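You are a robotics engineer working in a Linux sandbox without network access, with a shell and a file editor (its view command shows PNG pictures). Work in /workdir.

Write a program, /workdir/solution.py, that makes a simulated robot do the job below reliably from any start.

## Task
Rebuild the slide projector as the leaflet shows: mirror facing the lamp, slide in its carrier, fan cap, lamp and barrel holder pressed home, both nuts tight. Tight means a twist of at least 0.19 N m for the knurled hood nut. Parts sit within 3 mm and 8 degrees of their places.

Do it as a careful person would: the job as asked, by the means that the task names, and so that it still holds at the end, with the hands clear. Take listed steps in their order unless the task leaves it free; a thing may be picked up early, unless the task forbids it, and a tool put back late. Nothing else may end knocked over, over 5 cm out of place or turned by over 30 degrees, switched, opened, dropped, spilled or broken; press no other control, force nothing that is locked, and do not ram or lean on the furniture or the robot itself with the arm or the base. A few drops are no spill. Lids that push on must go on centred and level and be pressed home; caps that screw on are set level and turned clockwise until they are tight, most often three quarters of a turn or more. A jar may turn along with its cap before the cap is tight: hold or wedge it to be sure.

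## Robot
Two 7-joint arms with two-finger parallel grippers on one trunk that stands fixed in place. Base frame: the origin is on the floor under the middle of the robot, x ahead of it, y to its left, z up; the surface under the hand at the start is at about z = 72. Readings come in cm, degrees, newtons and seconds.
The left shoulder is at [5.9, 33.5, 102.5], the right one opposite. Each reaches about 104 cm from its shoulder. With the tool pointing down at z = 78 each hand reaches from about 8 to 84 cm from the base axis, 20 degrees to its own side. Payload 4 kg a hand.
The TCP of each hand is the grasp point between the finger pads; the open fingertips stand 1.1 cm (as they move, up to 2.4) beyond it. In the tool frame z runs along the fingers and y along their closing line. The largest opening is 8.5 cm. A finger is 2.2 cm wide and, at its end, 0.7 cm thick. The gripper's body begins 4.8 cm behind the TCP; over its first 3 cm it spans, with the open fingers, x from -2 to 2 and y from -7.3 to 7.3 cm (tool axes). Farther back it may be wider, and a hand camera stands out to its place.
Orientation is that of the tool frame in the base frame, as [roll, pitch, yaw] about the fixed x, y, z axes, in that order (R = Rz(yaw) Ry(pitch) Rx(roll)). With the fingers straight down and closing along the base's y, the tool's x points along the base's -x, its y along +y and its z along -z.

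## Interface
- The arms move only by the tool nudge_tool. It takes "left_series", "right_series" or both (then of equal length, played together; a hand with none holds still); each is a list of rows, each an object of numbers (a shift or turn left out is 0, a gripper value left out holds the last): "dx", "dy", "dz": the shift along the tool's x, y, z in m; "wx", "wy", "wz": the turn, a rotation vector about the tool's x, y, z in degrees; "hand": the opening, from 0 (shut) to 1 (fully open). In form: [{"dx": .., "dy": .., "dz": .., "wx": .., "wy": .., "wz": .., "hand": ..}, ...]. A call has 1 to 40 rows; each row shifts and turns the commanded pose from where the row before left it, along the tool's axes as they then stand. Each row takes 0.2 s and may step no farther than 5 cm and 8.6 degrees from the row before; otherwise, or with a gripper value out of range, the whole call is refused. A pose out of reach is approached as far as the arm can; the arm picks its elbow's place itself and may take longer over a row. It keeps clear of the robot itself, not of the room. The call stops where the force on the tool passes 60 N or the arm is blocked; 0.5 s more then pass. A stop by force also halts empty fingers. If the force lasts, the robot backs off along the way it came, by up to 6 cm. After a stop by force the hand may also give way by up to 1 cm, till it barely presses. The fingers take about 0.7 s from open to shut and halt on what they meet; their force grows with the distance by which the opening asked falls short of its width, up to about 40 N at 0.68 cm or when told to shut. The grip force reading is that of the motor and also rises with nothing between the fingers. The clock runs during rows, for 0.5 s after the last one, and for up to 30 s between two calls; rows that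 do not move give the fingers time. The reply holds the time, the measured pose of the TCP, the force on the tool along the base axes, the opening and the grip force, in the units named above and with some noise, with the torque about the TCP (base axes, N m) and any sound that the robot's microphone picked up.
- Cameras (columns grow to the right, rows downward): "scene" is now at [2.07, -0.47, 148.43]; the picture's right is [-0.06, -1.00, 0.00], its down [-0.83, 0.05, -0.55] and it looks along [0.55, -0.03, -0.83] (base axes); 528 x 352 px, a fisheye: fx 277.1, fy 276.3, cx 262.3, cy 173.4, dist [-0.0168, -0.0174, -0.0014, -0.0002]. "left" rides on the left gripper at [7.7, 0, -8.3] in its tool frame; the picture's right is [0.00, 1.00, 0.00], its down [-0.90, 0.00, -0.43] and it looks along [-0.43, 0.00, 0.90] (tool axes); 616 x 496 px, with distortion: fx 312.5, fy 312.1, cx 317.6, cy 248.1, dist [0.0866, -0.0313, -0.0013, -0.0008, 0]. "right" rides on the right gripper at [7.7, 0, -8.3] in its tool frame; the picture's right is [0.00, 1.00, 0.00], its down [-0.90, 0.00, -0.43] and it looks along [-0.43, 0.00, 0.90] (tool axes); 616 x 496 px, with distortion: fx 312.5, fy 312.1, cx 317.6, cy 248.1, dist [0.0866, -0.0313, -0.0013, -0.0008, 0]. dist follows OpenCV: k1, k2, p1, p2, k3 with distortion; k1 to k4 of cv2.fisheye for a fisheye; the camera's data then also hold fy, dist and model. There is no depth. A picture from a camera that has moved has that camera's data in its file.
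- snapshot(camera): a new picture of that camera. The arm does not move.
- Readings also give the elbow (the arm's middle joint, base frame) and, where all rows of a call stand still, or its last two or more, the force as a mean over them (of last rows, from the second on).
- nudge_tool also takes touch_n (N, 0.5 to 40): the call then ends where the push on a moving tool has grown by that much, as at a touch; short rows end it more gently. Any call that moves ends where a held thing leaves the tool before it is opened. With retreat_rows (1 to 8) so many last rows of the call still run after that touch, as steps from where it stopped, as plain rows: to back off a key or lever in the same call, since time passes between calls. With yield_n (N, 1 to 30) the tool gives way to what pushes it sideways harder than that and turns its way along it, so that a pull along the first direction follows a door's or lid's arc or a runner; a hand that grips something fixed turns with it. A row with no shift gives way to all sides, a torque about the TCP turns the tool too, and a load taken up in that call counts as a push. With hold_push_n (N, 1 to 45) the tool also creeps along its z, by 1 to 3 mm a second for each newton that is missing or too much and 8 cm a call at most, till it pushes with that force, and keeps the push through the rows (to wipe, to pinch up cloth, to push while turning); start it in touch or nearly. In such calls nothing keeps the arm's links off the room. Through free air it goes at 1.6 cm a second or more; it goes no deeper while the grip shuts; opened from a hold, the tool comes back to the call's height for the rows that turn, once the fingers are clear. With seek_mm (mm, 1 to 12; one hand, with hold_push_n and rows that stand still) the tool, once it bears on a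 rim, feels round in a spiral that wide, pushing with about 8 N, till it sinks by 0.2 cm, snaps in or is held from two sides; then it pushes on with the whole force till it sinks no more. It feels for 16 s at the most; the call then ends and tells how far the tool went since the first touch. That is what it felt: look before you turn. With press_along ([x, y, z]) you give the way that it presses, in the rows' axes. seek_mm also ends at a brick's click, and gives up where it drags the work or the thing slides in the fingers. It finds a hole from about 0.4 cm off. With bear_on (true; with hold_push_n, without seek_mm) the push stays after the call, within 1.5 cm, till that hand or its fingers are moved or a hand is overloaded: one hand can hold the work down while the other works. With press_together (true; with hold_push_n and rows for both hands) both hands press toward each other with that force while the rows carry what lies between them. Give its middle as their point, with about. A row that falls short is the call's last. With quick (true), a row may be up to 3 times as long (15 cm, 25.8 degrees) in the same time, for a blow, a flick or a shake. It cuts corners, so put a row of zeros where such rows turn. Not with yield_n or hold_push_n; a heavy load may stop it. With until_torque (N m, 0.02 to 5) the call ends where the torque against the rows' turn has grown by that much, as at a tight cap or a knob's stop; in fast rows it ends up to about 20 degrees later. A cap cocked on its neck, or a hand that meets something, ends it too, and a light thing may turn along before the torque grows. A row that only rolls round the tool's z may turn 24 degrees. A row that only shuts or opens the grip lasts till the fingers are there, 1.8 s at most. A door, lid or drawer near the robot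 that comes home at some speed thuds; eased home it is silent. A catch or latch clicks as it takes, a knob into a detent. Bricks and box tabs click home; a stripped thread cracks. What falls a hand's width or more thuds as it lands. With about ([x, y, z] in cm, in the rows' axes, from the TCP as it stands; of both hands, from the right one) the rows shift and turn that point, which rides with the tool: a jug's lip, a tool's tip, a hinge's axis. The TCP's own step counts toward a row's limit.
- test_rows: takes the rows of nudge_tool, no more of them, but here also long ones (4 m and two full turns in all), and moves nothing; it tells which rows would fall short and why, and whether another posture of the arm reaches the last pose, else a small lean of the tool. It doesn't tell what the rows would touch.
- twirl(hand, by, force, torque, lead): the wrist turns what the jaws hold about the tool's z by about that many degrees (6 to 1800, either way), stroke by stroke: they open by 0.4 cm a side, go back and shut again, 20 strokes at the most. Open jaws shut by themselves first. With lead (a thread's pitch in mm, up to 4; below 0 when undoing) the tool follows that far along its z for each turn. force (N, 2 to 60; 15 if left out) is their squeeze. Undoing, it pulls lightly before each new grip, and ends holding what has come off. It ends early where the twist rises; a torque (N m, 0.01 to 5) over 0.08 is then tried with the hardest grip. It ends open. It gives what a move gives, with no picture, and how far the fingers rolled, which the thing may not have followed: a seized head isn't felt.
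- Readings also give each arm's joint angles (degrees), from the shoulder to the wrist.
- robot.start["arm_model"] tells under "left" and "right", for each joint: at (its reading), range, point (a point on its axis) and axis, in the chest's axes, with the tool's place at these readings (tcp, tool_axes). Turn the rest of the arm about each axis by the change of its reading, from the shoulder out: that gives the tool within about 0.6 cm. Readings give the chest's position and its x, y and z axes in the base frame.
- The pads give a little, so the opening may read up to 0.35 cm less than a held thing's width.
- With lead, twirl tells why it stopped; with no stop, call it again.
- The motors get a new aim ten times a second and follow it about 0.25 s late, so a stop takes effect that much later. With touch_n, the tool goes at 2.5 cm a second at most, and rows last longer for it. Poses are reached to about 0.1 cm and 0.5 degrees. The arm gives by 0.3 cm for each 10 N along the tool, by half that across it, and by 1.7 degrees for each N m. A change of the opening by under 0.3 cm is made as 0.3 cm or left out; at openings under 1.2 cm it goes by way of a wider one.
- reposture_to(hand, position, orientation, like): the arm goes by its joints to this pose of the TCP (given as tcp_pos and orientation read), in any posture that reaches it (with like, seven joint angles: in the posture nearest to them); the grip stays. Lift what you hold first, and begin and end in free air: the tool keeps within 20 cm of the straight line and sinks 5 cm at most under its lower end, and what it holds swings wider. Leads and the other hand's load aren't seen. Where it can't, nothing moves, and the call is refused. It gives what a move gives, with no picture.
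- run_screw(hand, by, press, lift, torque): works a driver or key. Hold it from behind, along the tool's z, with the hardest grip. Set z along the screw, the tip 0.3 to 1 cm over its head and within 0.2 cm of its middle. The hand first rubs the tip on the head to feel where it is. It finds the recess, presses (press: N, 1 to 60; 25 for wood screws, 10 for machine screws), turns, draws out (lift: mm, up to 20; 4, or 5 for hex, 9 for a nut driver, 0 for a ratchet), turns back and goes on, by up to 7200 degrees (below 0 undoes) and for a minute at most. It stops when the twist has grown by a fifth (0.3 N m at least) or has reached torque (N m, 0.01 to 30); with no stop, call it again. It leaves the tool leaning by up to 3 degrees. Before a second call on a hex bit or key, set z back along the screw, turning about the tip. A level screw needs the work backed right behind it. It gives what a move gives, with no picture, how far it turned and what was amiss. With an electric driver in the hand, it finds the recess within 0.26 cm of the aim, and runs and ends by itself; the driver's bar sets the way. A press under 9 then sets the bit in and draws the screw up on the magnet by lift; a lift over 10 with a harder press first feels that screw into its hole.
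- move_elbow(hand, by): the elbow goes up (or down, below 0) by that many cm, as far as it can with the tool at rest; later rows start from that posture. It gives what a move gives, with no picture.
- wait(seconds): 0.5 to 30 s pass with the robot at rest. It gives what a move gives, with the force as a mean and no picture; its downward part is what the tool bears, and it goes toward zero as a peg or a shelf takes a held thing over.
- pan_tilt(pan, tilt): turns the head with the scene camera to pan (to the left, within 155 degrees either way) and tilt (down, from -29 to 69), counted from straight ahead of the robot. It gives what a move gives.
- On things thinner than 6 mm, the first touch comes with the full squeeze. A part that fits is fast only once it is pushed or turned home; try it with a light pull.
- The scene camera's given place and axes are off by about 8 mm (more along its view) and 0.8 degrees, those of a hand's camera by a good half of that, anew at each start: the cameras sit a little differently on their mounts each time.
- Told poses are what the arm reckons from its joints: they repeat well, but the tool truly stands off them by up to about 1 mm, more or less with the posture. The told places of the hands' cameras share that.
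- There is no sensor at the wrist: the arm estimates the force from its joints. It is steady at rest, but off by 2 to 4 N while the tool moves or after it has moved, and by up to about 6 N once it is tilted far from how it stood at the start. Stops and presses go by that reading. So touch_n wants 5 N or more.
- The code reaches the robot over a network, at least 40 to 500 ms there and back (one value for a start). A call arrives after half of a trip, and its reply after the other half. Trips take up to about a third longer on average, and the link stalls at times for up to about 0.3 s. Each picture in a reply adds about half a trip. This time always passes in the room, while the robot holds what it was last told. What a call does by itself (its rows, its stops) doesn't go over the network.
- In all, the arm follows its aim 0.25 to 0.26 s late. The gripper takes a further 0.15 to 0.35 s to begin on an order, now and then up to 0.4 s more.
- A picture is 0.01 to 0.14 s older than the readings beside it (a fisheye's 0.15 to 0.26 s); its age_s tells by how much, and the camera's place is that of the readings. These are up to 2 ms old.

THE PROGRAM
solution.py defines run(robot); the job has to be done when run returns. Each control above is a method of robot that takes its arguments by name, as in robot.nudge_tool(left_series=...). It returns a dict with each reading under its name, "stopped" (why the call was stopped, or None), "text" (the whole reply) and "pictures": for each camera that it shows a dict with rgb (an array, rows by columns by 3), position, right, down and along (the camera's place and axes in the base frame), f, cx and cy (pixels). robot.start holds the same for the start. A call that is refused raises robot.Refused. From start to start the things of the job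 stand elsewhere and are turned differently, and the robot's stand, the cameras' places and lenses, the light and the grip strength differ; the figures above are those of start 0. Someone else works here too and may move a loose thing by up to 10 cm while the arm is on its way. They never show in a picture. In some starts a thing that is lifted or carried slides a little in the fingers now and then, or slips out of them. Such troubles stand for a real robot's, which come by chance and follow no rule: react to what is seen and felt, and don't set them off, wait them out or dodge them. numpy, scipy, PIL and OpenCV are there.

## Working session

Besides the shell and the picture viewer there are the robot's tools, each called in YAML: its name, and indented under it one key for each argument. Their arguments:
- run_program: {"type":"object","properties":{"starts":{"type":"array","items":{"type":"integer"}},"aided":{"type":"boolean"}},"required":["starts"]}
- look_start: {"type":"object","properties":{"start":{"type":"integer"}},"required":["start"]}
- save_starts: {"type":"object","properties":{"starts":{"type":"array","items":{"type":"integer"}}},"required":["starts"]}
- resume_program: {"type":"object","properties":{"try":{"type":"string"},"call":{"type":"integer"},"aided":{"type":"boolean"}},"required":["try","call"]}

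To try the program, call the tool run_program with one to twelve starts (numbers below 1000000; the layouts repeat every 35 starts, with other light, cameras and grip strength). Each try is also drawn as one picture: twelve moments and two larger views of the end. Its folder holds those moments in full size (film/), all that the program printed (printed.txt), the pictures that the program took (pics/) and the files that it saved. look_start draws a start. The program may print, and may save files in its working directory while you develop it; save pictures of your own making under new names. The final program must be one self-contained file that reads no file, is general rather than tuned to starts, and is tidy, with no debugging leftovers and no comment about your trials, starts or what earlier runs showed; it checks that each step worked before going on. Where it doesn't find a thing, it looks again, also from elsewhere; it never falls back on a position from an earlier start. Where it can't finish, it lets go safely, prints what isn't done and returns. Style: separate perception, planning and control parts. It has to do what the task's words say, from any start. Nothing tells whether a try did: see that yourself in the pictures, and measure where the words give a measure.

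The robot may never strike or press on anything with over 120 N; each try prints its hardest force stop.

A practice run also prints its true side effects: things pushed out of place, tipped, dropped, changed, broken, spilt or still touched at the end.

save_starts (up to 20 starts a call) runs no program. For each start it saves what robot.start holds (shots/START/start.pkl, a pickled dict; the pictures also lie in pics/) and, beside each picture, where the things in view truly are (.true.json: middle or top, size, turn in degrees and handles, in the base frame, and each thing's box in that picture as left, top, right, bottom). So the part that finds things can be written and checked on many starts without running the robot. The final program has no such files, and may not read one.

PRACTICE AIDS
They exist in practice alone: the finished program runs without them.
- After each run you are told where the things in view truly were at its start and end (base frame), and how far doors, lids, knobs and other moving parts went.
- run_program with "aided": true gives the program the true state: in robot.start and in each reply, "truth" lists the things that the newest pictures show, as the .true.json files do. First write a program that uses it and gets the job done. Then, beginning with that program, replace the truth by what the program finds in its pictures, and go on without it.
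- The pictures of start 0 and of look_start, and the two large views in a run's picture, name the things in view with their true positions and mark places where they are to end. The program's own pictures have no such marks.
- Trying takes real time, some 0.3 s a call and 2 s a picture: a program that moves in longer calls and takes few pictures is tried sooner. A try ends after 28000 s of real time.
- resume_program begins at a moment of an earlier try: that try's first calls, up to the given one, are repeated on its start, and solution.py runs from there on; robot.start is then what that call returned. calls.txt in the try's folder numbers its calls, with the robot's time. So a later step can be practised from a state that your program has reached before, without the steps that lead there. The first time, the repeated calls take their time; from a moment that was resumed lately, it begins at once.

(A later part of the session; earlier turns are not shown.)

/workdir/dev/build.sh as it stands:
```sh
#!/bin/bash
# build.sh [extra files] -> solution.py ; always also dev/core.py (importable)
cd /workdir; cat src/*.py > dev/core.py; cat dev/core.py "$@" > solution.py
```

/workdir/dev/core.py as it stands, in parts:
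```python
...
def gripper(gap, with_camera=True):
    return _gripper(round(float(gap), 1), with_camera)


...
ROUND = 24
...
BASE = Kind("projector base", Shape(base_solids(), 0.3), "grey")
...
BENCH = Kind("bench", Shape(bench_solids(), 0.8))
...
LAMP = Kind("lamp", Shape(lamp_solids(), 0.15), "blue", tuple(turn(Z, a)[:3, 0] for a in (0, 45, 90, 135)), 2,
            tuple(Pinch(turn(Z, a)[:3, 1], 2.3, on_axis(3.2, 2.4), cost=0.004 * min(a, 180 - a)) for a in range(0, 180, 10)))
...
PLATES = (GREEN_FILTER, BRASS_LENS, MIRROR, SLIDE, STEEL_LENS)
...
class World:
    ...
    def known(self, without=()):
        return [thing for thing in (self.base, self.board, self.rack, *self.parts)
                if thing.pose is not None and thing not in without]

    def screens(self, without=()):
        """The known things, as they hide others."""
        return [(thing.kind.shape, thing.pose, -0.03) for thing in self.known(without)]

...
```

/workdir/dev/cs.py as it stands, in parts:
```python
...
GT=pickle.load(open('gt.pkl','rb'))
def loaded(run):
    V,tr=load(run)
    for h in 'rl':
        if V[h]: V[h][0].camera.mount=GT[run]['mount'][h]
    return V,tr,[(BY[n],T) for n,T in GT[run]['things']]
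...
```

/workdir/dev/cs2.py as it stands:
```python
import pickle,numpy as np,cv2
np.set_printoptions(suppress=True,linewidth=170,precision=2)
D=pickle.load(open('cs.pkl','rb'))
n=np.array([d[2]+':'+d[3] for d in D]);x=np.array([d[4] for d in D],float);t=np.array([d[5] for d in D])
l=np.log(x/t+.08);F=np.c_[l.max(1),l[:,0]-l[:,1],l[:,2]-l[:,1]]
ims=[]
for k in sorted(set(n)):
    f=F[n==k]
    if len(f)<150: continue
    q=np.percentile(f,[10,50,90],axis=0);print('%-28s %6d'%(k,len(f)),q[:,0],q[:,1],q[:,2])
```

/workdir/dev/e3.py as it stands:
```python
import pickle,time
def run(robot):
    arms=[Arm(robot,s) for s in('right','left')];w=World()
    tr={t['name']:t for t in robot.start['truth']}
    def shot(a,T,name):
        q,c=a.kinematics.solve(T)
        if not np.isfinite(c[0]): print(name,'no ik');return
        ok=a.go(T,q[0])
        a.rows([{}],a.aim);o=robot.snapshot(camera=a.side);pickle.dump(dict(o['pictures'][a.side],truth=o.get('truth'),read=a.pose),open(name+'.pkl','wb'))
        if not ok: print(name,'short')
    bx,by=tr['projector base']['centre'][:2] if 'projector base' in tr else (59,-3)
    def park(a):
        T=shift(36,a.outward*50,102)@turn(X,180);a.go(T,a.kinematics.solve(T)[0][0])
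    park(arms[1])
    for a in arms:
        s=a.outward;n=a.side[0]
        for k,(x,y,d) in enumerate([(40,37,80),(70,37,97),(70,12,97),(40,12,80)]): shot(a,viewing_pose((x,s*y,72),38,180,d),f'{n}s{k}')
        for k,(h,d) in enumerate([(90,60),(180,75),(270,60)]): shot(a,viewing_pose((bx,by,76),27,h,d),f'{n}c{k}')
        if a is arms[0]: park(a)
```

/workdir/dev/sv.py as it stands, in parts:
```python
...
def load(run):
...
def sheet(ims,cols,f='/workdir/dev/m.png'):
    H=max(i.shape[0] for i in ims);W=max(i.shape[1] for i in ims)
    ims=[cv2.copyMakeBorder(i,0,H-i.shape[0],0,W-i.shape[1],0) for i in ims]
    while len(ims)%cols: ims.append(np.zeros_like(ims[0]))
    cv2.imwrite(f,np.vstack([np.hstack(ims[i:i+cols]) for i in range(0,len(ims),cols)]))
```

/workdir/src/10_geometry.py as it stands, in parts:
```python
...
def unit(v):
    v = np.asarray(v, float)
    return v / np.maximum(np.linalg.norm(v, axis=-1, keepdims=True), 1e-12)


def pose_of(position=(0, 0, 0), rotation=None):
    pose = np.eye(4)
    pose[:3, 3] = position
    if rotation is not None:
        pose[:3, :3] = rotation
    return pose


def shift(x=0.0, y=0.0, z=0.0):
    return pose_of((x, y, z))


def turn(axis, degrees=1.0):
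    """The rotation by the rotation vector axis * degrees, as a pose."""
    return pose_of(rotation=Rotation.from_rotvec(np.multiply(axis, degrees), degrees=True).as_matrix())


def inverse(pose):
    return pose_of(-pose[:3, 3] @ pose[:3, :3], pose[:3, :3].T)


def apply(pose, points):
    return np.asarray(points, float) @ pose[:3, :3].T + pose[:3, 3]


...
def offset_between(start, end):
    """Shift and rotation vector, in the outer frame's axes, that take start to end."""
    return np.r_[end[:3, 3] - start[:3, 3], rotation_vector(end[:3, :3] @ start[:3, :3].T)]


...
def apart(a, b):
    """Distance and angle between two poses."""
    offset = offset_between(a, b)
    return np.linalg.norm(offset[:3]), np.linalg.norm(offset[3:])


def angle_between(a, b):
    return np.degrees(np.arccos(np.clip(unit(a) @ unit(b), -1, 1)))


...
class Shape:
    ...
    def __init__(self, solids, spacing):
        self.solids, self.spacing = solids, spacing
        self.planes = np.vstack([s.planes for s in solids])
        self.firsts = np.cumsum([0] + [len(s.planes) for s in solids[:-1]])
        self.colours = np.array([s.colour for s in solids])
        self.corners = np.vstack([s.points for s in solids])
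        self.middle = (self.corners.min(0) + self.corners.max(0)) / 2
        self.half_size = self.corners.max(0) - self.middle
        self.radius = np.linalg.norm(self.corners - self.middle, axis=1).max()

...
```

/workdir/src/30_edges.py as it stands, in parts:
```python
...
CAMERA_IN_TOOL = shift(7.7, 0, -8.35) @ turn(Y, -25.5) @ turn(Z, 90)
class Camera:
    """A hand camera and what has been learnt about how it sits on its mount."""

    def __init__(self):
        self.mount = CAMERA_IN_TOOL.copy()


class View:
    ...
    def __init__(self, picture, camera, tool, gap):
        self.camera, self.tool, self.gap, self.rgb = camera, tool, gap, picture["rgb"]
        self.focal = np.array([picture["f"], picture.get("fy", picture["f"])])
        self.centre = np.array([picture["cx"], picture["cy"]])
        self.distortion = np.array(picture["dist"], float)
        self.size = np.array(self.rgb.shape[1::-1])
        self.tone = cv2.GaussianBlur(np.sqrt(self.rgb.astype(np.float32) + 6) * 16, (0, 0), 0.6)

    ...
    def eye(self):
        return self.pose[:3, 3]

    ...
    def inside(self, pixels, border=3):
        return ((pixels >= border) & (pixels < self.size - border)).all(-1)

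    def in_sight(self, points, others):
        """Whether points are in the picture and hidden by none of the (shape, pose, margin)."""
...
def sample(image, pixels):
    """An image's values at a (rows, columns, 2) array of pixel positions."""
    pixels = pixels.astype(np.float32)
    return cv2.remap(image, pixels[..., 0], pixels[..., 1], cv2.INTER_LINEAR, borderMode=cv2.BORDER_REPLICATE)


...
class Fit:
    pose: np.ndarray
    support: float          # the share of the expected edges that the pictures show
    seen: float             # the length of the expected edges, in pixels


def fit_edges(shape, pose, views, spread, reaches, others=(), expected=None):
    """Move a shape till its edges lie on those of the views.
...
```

```bash
cd /workdir && cat > src/35_colours.py <<'E'


# ======================================================================================
# Perception: colours
# ======================================================================================

# Brightness, its spread, red over green and blue over green: logarithms, against the table top.
TINTS = {"table": (0.05, 0.32, 0.0, 0.0), "wood": (0.3, 0.5, 0.27, -0.29), "brass": (0.3, 0.45, 0.27, -0.68),
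         "orange": (0.25, 0.45, 0.66, -0.77), "red": (0.0, 0.45, 1.15, -0.19), "green": (-0.15, 0.45, -0.38, -0.47),
         "teal": (0.0, 0.4, -0.18, -0.04), "blue": (-0.1, 0.5, -0.1, 0.27), "white": (0.7, 0.25, 0.06, -0.05),
         "steel": (0.35, 0.4, 0.08, -0.06), "glass": (0.42, 0.22, 0.07, -0.07), "grey": (-0.6, 0.4, 0.04, 0.0),
         "black": (-0.85, 0.5, 0.1, -0.07), "hole": (-1.4, 0.5, 0.1, -0.07), "chimney": (-0.7, 0.7, 0.05, -0.07)}
NEUTRAL = np.array([0.07, -0.05])


def tints(rgb, table_rgb):
    logs = np.log(rgb / np.float32(table_rgb) + np.float32(0.08))
    return logs.max(-1), np.stack([logs[..., 0] - logs[..., 1], logs[..., 2] - logs[..., 1]], -1)


def likelihood(brightness, hue, colour):
    """How well pixels suit a colour; glare and shade mostly change its saturation."""
    level, spread, *centre = TINTS[colour]
    saturation = np.linalg.norm(centre - NEUTRAL)
    along = unit(centre - NEUTRAL + 1e-3)
    widths = (0.035 + 0.27 * saturation, 0.03 + 0.07 * saturation) if colour != "table" else (0.022, 0.018)
    misfit = ((hue - np.float32(centre)) @ np.float32(np.c_[along, along[::-1] * (1, -1)] / widths)) ** 2
    misfit = misfit[..., 0] + misfit[..., 1] + ((brightness - level) / spread) ** 2
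    return (1 + misfit / 7) ** -5 / float(spread * widths[0] * widths[1])


def learn_table_colour(views):
    """The commonest hue in the views of one camera is that of the table top."""
    rgb = np.vstack([view.soft[:int(0.6 * view.size[1]):4, ::4].reshape(-1, 3) for view in views])
    rgb = rgb[(rgb.min(1) > 45) & (rgb.max(1) < 190)]
    hue = np.log(rgb[:, ::2] / rgb[:, 1:2])
    counts, reds, blues = np.histogram2d(*hue.T, bins=80, range=[(-0.4, 0.4)] * 2)
    red, blue = np.unravel_index(cv2.GaussianBlur(counts, (0, 0), 1.2).argmax(), counts.shape)
    near = np.linalg.norm(hue - (reds[red] + 0.005, blues[blue] + 0.005), axis=1) < 0.035
    views[0].camera.table_rgb = np.median(rgb[near], 0)


class Window:
    """A square pinhole cut-out of a view, weighed against what the known things put there."""

    def __init__(self, view, world, without, target, field_of_view, half):
        along = unit(target - view.eye)
        right = unit(np.cross(view.pose[:3, 1], along))
        self.pose = pose_of(view.eye, np.column_stack([right, np.cross(along, right), along]))
        self.half, self.focal = half, half / field_of_view
        columns, rows = np.meshgrid(*[np.arange(-half, half + 1) / self.focal] * 2)
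        pixels = view.project(apply(self.pose, np.dstack([columns, rows, np.ones_like(rows)])))
        self.tints = tints(sample(view.soft, pixels), view.camera.table_rgb)

        blind = self.canvas()
        self.paint(blind, gripper(view.gap, with_camera=False).solids, view.tool)
        if world.bench.pose is not None:
            self.paint(blind, [s for s in BENCH.shape.solids if s.colour != "table"], world.bench.pose)
        self.visible = view.inside(pixels) & (cv2.dilate(blind, None) == 0)
        masks = {}
        for thing in world.known(without):
            if self.shows(thing):
                for solid in thing.kind.shape.solids:
                    self.paint(masks.setdefault(solid.colour, self.canvas()), [solid], thing.pose)
        self.backdrop = likelihood(*self.tints, "table") + sum(
            likelihood(*self.tints, colour) * cv2.dilate(mask, None) for colour, mask in masks.items() if colour in TINTS)
        self.evidence = lru_cache(maxsize=None)(self.weigh)

    def canvas(self, half=None):
        return np.zeros((2 * (half or self.half) + 1,) * 2, np.uint8)

    def shows(self, thing):
        x, y, z = apply(inverse(self.pose), thing.middle)
        return np.hypot(x, y) < 1.42 * z * self.half / self.focal + 1.5 * thing.kind.shape.radius

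    def project(self, points):
        """Pixels, counted from the middle of the window."""
        local = apply(inverse(self.pose), points)
        return local[..., :2] / np.maximum(local[..., 2:], 1) * self.focal

    def paint(self, canvas, solids, pose, labels=None):
        """Fill in the solids, one after the other, cut off 1 cm before the camera."""
        to_camera = inverse(self.pose) @ pose
        for solid in solids:
            points = apply(to_camera, solid.points)
            near = points[:, 2] < 1
            if near.any():
                ahead, run = points[~near, None], points[near] - points[~near, None]
                points = np.vstack([ahead[:, 0], (ahead + run * (1 - ahead[..., 2:]) / run[..., 2:]).reshape(-1, 3)])
            if len(points):
                pixels = np.int32(16 * (points[:, :2] / points[:, 2:] * self.focal + len(canvas) // 2))
                cv2.fillConvexPoly(canvas, cv2.convexHull(pixels), labels.get(solid.colour, 0) if labels else 1, shift=4)

    def weigh(self, colour):
        """From 1, where only this colour explains a pixel, to -1, where only the backdrop does."""
        suits = likelihood(*self.tints, colour)
        return np.float32((suits - self.backdrop) / (suits + self.backdrop + 1.5) * self.visible)

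    def stencils(self, shape, pose, half=None):
        """For each colour of the posed shape, the pixels that show it."""
        labels = {colour: k + 1 for k, colour in enumerate(set(shape.colours) & set(TINTS))}
        heights = (shape.centres @ pose[2, :3]).round(2)
        canvas = self.canvas(half)
        self.paint(canvas, [shape.solids[k] for k in heights.argsort(kind="stable")], pose, labels)
        return {colour: np.float32(canvas == label) for colour, label in labels.items()}
E
cat > src/40_search.py <<'E'


# ======================================================================================
# Perception: the search for things
# ======================================================================================

CELL = 0.5
BENCH_GRID = np.dstack(np.meshgrid(np.arange(24, 106, CELL), np.arange(-72, 72, CELL), indexing="ij"))


def relief(world, without):
    """The height of the table or of the known things on it, over the bench grid."""
    heights = np.full(BENCH_GRID.shape[:2], world.level, np.float32)
    for thing in world.known(without):
        points = apply(thing.pose, thing.kind.shape.cloud)
        cells = np.clip(np.round((points[:, :2] - BENCH_GRID[0, 0]) / CELL).astype(int), 0, np.subtract(heights.shape, 1))
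        np.maximum.at(heights, tuple(cells.T), points[:, 2])
    return cv2.morphologyEx(heights, cv2.MORPH_CLOSE, np.ones((3, 3)))


def likely_places(thing, views, world, count):
    """The points on the relief over which the views show a patch of the thing's colour."""
    kind = thing.kind
    extent = np.ptp(np.vstack([s.points for s in kind.shape.solids if s.colour == kind.mark]), axis=0)
    ground = np.dstack([BENCH_GRID, relief(world, [thing])])
    total, weight = np.zeros((2, *ground.shape[:2]), np.float32)
    for view in views:
        window = Window(view, world, [thing], view.eye + view.pose[:3, 2], 1.0, 170)
        pixels = window.project(ground + Z * min(0.6 * extent.min(), 0.6 * extent[2])) + window.half
        seen = sample(np.float32(window.visible), pixels) * (abs(pixels - window.half).max(-1) < window.half)
        total += seen * sample(np.maximum(window.evidence(kind.mark), 0), pixels)
        weight += seen
    shares, width = total / (weight + 0.3), 0.35 * np.sort(extent)[1] / CELL
    patches = cv2.GaussianBlur(shares, (0, 0), width) - cv2.GaussianBlur(shares, (0, 0), 2.5 * width)
    peaks = (patches == cv2.dilate(patches, np.ones((2 * int(2 * width) + 3,) * 2))) & (patches > 0.3 * patches.max())
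    return ground[peaks & (patches > 0.01)][np.argsort(-patches[peaks & (patches > 0.01)])[:count]]


def best_views(views, point, count):
    """The views that show the point largest, those in which the fingers hide it last."""
    def rank(view):
        around = point + 1.5 * np.vstack([np.eye(3)[:2], -np.eye(3)[:2], Z])
        return view.in_sight(around, [view.fingers]).mean() / np.linalg.norm(view.eye - point)
    ranks = [rank(view) for view in views]
    return [views[k] for k in np.argsort(ranks)[::-1][:count] if ranks[k] > 0]


def upright(down):
    """The least turn that makes this direction point down."""
    axis = np.cross(down, -Z)
    return turn(unit(axis) if np.linalg.norm(axis) > 1e-6 else X, angle_between(down, -Z))


def resting_turns(kind):
    step = np.clip(60 / kind.shape.radius, 4, 15)
    return [turn(Z, yaw) @ upright(down) for down in kind.downs
            for yaw in np.arange(0, 360 / (kind.folds if abs(down[2]) > 0.999 else 1), step)]


def windows_on(thing, middle, views, world, margin):
    """Cut-outs round a place, all at 16 pixels to the thing's radius."""
    radius = thing.kind.shape.radius
    half = int(16 * (radius + margin) / radius) + 3
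    return [Window(view, world, [thing], middle, half * radius / 16 / np.linalg.norm(view.eye - middle), half) for view in views]


def coarse_poses(thing, place, turns, views, world, count):
    """The resting poses near a place whose colours suit the views best."""
    shape = thing.kind.shape
    margin = 0.6 * shape.radius + 0.8
    middle = place + Z * shape.half_size.min()
    windows = windows_on(thing, middle, views, world, margin)
    across = np.arange(-margin, margin, shape.radius / 16)
    shifts = np.array(list(product(across, across, np.arange(-1.2, 1.21, 0.4)))).reshape(-1, 7, 3)
    pixels = [window.project(middle + shifts) + window.half - 19 for window in windows]
    found = []
    for rotation in turns:
        pose = shift(*middle) @ rotation @ shift(*-shape.middle)
        rise = place[2] - apply(pose, shape.corners)[:, 2].min()
        score = -3 * abs(shifts[..., 2])
        for window, at in zip(windows, pixels):
            matches = sum(cv2.matchTemplate(window.evidence(colour), stencil, cv2.TM_CCORR)
                          for colour, stencil in window.stencils(shape, pose, 19).items())
            score = score + sample(matches, at + window.project(middle + rise * Z))
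        found.append((score.max(), shift(*shifts.reshape(-1, 3)[score.argmax()] + rise * Z) @ pose))
    return [pose for score, pose in sorted(found, key=lambda entry: -entry[0])[:count] if score > 0]


def colour_agreement(thing, pose, views, world):
    """The mean evidence for the thing's colours where the pose puts them."""
    total = area = 0.0
    for window in windows_on(thing, apply(pose, thing.kind.shape.middle), views, world, 0):
        for colour, stencil in window.stencils(thing.kind.shape, pose).items():
            total, area = total + (stencil * window.evidence(colour)).sum(), area + (stencil * window.visible).sum()
    return total / (area + 10)


def refine(thing, pose, views, world, reaches=(6, 5, 3, 2, 2)):
    """Fit the edges from a rough pose, and weigh the colours there."""
    tilt = min(12, 40 / thing.kind.shape.radius ** 1.5)
    fit = fit_edges(thing.kind.shape, pose, views, (1, 1, 0.5, tilt, tilt, 10), reaches, world.screens([thing]))
    fit.colours = colour_agreement(thing, fit.pose, views, world)
    return fit


def search(thing, views, world):
    """The best fit of the thing anywhere in the views."""
    fits = []
    for place in likely_places(thing, views, world, 4):
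        near = best_views(views, place + Z, 3)
        fits += [refine(thing, pose, near, world) for pose in coarse_poses(thing, place, resting_turns(thing.kind), near, world, 5)]
    return fits
E
python3 - <<'E'
p='src/30_edges.py';s=open(p).read()
s=s.replace('''        self.mount = CAMERA_IN_TOOL.copy()
''','''        self.mount = CAMERA_IN_TOOL.copy()
        self.table_rgb = None
''').replace('about how it sits on its mount','about its mount and its colours')
s=s.replace('''        self.camera, self.tool, self.gap, self.rgb = camera, tool, gap, picture["rgb"]
''','''        self.camera, self.tool, self.gap, self.rgb = camera, tool, gap, picture["rgb"]
        self.soft = cv2.GaussianBlur(np.float32(self.rgb), (0, 0), 0.9)
''')
s=s.replace('''    seen: float             # the length of the expected edges, in pixels
''','''    seen: float             # the length of the expected edges, in pixels
    colours: float = 0.0    # how well the pictures' colours agree, from -1 to 1
''')
open(p,'w').write(s)
p='src/10_geometry.py';s=open(p).read()
s=s.replace('''        self.corners = np.vstack([s.points for s in solids])
''','''        self.centres = np.array([s.points.mean(0) for s in solids])
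        self.corners = np.vstack([s.points for s in solids])
''')
open(p,'w').write(s)
E
dev/build.sh dev/e3.py; cat > dev/ts.py <<'E'
from cs import *
def sym_err(k,T,G):
    best=(99,99)
    for kk,U in G:
        if kk is not k: continue
        d=np.linalg.norm(apply(T,k.shape.middle)-apply(U,k.shape.middle))
        a=angle_between(T[:3,2],U[:3,2]) if k.folds==ROUND or k is LAMP else min(apart(T@A,U)[1] for A in k.alike)
        best=min(best,(d,a))
    return best
for run in sys.argv[1:] or GT:
    V,tr,G=loaded(run);w=World()
    S=[v for h in 'rl' for v in V[h] if v.name[1]=='s']
    for h in 'rl': learn_table_colour([v for v in V[h] if v.name[1]=='s'])
    print(run,[V[h][0].camera.table_rgb.round() for h in 'rl'])
    for th in [w.base,w.board,w.rack]+w.parts:
        if th.kind in PLATES:
            th.pose=[T for k,T in G if k is th.kind][0];continue
        t0=time.time();F=search(th,S,w);F.sort(key=lambda f:-(f.support+.5*f.colours))
        if not F: print(th.kind.name,'none');continue
        f=F[0];e=sym_err(th.kind,f.pose,G)
        wrong=[g for g in F if sym_err(th.kind,g.pose,G)[0]>2.5];flip=[g for g in F if sym_err(th.kind,g.pose,G)[0]<2.5 and sym_err(th.kind,g.pose,G)[1]>25]
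        print('  %-15s %.1fs sup %.2f col %.2f err %.2f %3.0f %s'%(th.kind.name,time.time()-t0,f.support,f.colours,*e,'BAD' if e[0]>.5 or e[1]>15 else '   '),*['%s %.2f %.2f'%(n,L[0].support,L[0].colours) for n,L in(('else',wrong),('flip',flip)) if L])
        th.pose=f.pose
        if th is w.base: w.bench.pose=f.pose
E
cd dev && python3 ts.py 010_start8 010_start20
```

```text
010_start8 [array([115., 110.,  98.], dtype=float32), array([ 99., 103.,  94.], dtype=float32)]
  projector base  5.0s sup 0.27 col 0.48 err 5.39   2 BAD else 0.27 0.48
  parts board     1.1s sup 0.75 col 0.87 err 0.04   1     else 0.17 0.67 flip 0.39 0.83
  lens rack       1.4s sup 0.52 col 0.68 err 0.33   1     else 0.32 0.84
  hood            1.8s sup 0.75 col 0.80 err 0.07   1     else 0.32 0.47 flip 0.50 0.77
  fan wheel       1.0s sup 0.65 col 0.87 err 0.06   2     else 0.36 0.33 flip 0.64 0.86
  slide carrier   1.3s sup 0.87 col 0.79 err 0.00   0     else 0.39 0.77 flip 0.72 0.72
  barrel holder   1.8s sup 0.41 col 0.74 err 79.05  61 BAD else 0.41 0.74
  lamp            3.2s sup 0.76 col 0.68 err 0.09   0     else 0.33 0.84
  lens barrel     1.0s sup 0.78 col 0.78 err 0.03   0     else 0.28 0.90 flip 0.26 0.62
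  fan cap         1.1s sup 0.79 col 0.45 err 0.01   0     else 0.53 0.87 flip 0.53 0.43
  hood nut        1.3s sup 0.74 col 0.49 err 0.13   7     else 0.35 0.82 flip 0.52 0.55
  hood nut        1.3s sup 0.35 col 0.82 err 67.03 179 BAD else 0.35 0.82 flip 0.44 0.45
010_start20 [array([107., 110., 103.], dtype=float32), array([107., 109., 101.], dtype=float32)]
  projector base  4.8s sup 0.24 col 0.50 err 2.25   2 BAD else 0.24 0.47
  parts board     0.8s sup 0.72 col 0.88 err 0.09   0     flip 0.39 0.87
  lens rack       1.3s sup 0.59 col 0.70 err 0.19   1     else 0.33 0.86
  hood            1.5s sup 0.62 col 0.85 err 0.18   0     else 0.24 0.22 flip 0.52 0.81
  fan wheel       0.6s sup 0.69 col 0.87 err 0.03   1     flip 0.63 0.86
  slide carrier   1.3s sup 0.75 col 0.74 err 0.06 179 BAD else 0.45 0.82 flip 0.75 0.74
  barrel holder   1.5s sup 0.89 col 0.76 err 0.04   0     else 0.45 0.68
  lamp            2.3s sup 0.71 col 0.65 err 0.14   3     else 0.33 0.89
  lens barrel     1.1s sup 0.80 col 0.64 err 0.09   1     else 0.39 0.82 flip 0.30 0.59
  fan cap         1.2s sup 0.78 col 0.72 err 0.01   1     else 0.45 0.98 flip 0.51 0.70
  hood nut        1.4s sup 0.72 col 0.86 err 18.46  74 BAD else 0.72 0.86 flip 0.54 0.64
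  hood nut        1.4s sup 0.86 col 0.54 err 0.08   2     else 0.40 0.89 flip 0.54 0.64
```

```bash
cd /workdir/dev && cat > t.py <<'E'
from cs import *
V,tr,G=loaded('010_start8');w=World()
S=[v for h in 'rl' for v in V[h] if v.name[1]=='s']
for h in 'rl': learn_table_colour([v for v in V[h] if v.name[1]=='s'])
ims=[]
def ev(e): return np.uint8(np.dstack([np.clip(-e,0,1)*160,np.clip(e,0,1)*255,np.clip(e,0,1)*255]))
for v in [S[i] for i in (0,2,3,6,7)]:
    W=Window(v,w,[],v.eye+v.pose[:3,2],1.0,170)
    ims+=[cv2.resize(v.rgb[:,60:556,::-1],(341,341))]+[ev(W.evidence(c)) for c in('grey','black','white','brass')]
sheet(ims,5)
P=likely_places(w.base,S,w,4);print(P,G[0][1][:3,3])
near=best_views(S,P[0],3);print([v.name for v in near])
for T in coarse_poses(w.base,P[0],resting_turns(BASE),near,w,5): print(offset_between(G[0][1],T).round(1))
E
python3 t.py
```

```text
[[ 89.  -41.   72. ]
 [ 54.   -7.   72. ]
 [ 53.5   8.5  72. ]
 [ 86.   37.   72. ]] [54.56436074 -3.22737986 72.01718765]
['rs1', 'rs2']
[ 39.1 -35.   -1.6  -0.1   0.2 157.9]
[ 38.3 -36.2  -1.6   0.1   0.  -22.1]
[ 37.  -39.1  -0.4  -0.1   0.2 161.9]
[ 37.  -40.2  -1.6  -0.    0.2 153.9]
[ 39.4 -35.1  -1.6   0.1   0.  -18.1]
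```

View /workdir/dev/m.png

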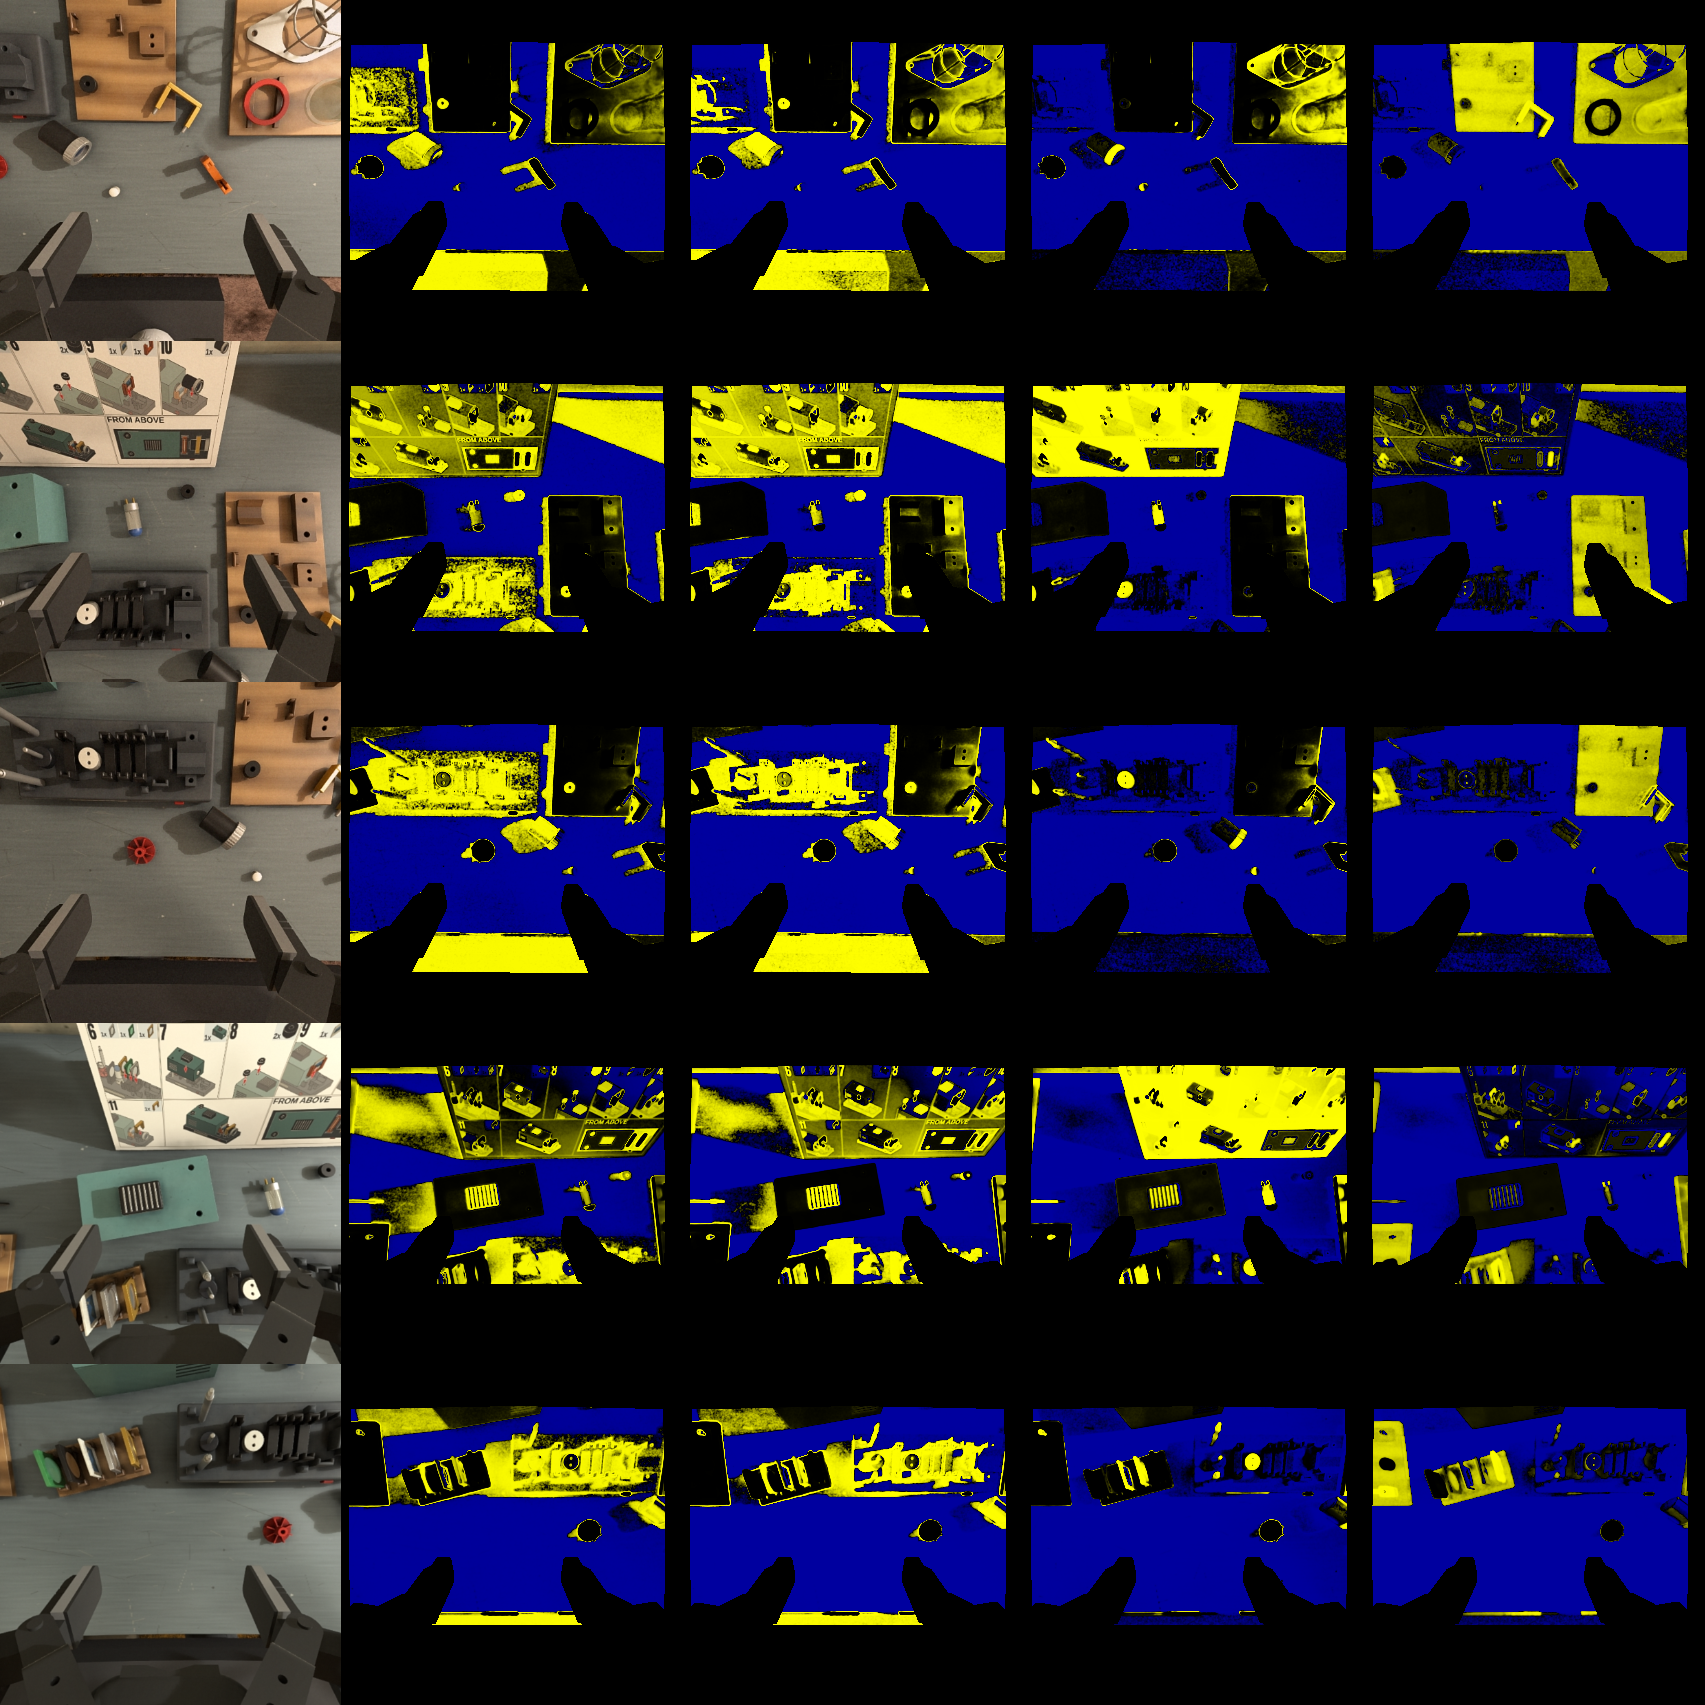

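```bash
cd /workdir/dev && cat >> cs2.py <<'E'
print()
for k in('table:table','projector base:grey','hood nut:black','parts board:wood','fan cap:white'):
  f=F[n==k]
  for lo in np.arange(-1.5,.9,.25):
    g=f[(f[:,0]>lo)&(f[:,0]<lo+.25)]
    if len(g)>40: print(k,'%.2f'%lo,len(g),np.percentile(g[:,1],[10,50,90]),np.percentile(g[:,2],[10,50,90]))
E
python3 cs2.py | tail -42
```

```text
steel-framed lens:pane         2485 [-0.09  0.2   0.35] [0.06 0.1  0.18] [-0.19 -0.08 -0.04]
steel-framed lens:steel        3644 [-0.28  0.22  0.52] [0.07 0.1  0.19] [-0.19 -0.08 -0.04]
table:table                   44962 [-0.24  0.08  0.3 ] [-0.01  0.    0.02] [-0.03 -0.    0.02]

table:table -1.00 200 [0.02 0.05 0.12] [-0.18 -0.09 -0.04]
table:table -0.75 1099 [0.02 0.05 0.07] [-0.12 -0.07 -0.03]
table:table -0.50 3022 [0.01 0.03 0.06] [-0.08 -0.05 -0.01]
table:table -0.25 9213 [-0.02  0.    0.02] [-0.03 -0.    0.01]
table:table 0.00 24223 [-0.01  0.    0.01] [-0.01  0.    0.01]
table:table 0.25 6935 [-0.01  0.    0.01] [-0.    0.01  0.02]
table:table 0.50 208 [0.   0.01 0.02] [0.02 0.03 0.04]
projector base:grey -1.50 431 [0.04 0.08 0.14] [-0.15 -0.08 -0.02]
projector base:grey -1.25 647 [0.04 0.07 0.12] [-0.13 -0.06 -0.01]
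projector base:grey -1.00 1070 [0.04 0.07 0.09] [-0.09 -0.04 -0.01]
projector base:grey -0.75 1207 [0.02 0.05 0.08] [-0.07 -0.02  0.02]
projector base:grey -0.50 2627 [0.01 0.03 0.05] [-0.01  0.01  0.04]
projector base:grey -0.25 1606 [0.02 0.03 0.05] [0.   0.02 0.04]
projector base:grey 0.00 351 [0.02 0.03 0.05] [0.01 0.03 0.04]
hood nut:black -1.50 889 [0.03 0.09 0.33] [-0.35 -0.11 -0.06]
hood nut:black -1.25 1541 [0.02 0.08 0.33] [-0.39 -0.09 -0.04]
hood nut:black -1.00 2782 [0.03 0.09 0.24] [-0.24 -0.07 -0.02]
hood nut:black -0.75 5502 [0.05 0.1  0.14] [-0.11 -0.06 -0.02]
hood nut:black -0.50 3624 [0.04 0.09 0.21] [-0.18 -0.03 -0.01]
hood nut:black -0.25 1491 [0.03 0.08 0.23] [-0.2  -0.02  0.01]
hood nut:black 0.00 966 [0.04 0.06 0.19] [-0.16  0.    0.02]
hood nut:black 0.25 541 [0.03 0.06 0.13] [-0.06  0.01  0.03]
hood nut:black 0.50 344 [0.01 0.04 0.11] [-0.05  0.02  0.06]
hood nut:black 0.75 179 [-0.02  0.02  0.05] [0.01 0.05 0.08]
parts board:wood -1.00 224 [0.16 0.32 0.43] [-0.56 -0.41 -0.16]
parts board:wood -0.75 399 [0.29 0.35 0.43] [-0.54 -0.44 -0.33]
parts board:wood -0.50 274 [0.27 0.34 0.4 ] [-0.47 -0.4  -0.27]
parts board:wood -0.25 328 [0.24 0.32 0.37] [-0.44 -0.34 -0.19]
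parts board:wood 0.00 815 [0.21 0.32 0.37] [-0.41 -0.32 -0.15]
parts board:wood 0.25 1461 [0.18 0.29 0.33] [-0.38 -0.3  -0.1 ]
parts board:wood 0.50 3596 [0.16 0.25 0.3 ] [-0.38 -0.25 -0.09]
parts board:wood 0.75 1777 [-0.    0.09  0.21] [-0.17 -0.04  0.07]
fan cap:white -0.50 215 [0.05 0.08 0.12] [-0.16 -0.12 -0.08]
fan cap:white -0.25 542 [0.05 0.09 0.12] [-0.15 -0.11 -0.06]
fan cap:white 0.00 352 [0.04 0.08 0.12] [-0.14 -0.09 -0.03]
fan cap:white 0.25 461 [0.03 0.06 0.1 ] [-0.11 -0.06 -0.01]
fan cap:white 0.50 1210 [-0.    0.05  0.09] [-0.08 -0.03  0.03]
fan cap:white 0.75 1682 [-0.02  0.03  0.07] [-0.06 -0.    0.08]
```

```bash
cd /workdir/dev && cat > cs2.py <<'E'
import pickle,numpy as np,cv2
np.set_printoptions(suppress=True,linewidth=170,precision=2)
D=pickle.load(open('cs.pkl','rb'))
n=np.array([d[3] for d in D]);x=np.array([d[4] for d in D],float);t=np.array([d[5] for d in D])
l=np.log(x/t+.08);L=l.max(1);F=np.c_[L,l[:,0]-l[:,1]+.06*(L-.08),l[:,2]-l[:,1]-.09*(L-.08)]
for k in sorted(set(n)):
    f=F[n==k]
    q=np.percentile(f,[16,50,84],axis=0);print('%-10s %6d'%(k,len(f)),q[:,0],q[:,1],q[:,2])
E
python3 cs2.py
```

```text
black       28672 [-1.16 -0.67 -0.25] [0.01 0.06 0.12] [-0.08  0.    0.04]
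blue         1682 [-0.56 -0.09  0.43] [-0.2  -0.12 -0.02] [0.16 0.3  0.38]
brass       10537 [-0.13  0.32  0.58] [0.19 0.29 0.34] [-0.85 -0.71 -0.4 ]
chimney       155 [-1.18 -0.76 -0.08] [-0.15 -0.02  0.08] [-0.06 -0.01  0.04]
glass        4094 [0.23 0.41 0.55] [0.07 0.09 0.1 ] [-0.13 -0.1  -0.07]
green        1804 [-0.88 -0.15  0.18] [-0.49 -0.4  -0.18] [-0.5  -0.46 -0.38]
grey         8272 [-1.03 -0.44 -0.19] [-0.01  0.01  0.03] [0.02 0.05 0.07]
hole         1125 [-1.96 -1.25 -0.11] [-0.05  0.05  1.26] [-0.15  0.02  0.1 ]
label          24 [-0.35 -0.13 -0.02] [0.11 0.14 0.16] [-0.15 -0.13 -0.09]
orange       5666 [-0.19  0.25  0.67] [0.53 0.68 0.75] [-1.04 -0.79 -0.45]
pane         8885 [-0.15  0.2   0.34] [0.04 0.1  0.21] [-0.37 -0.14 -0.06]
picture      1833 [-1.02 -0.51 -0.1 ] [-0.16 -0.06  0.04] [-0.04  0.07  0.18]
red         10712 [-0.41  0.03  0.37] [0.88 1.17 1.33] [-0.27 -0.19 -0.09]
steel        8121 [-0.17  0.25  0.58] [0.06 0.1  0.14] [-0.13 -0.08 -0.04]
table       44962 [-0.11  0.08  0.25] [-0.01  0.    0.02] [-0.02 -0.    0.01]
teal         4825 [-0.42  0.12  0.31] [-0.21 -0.18 -0.15] [-0.07 -0.05 -0.02]
white        8231 [-0.17  0.58  0.81] [0.05 0.09 0.13] [-0.14 -0.1  -0.05]
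wood        13216 [-0.42  0.36  0.72] [0.19 0.28 0.33] [-0.4  -0.3  -0.14]
```

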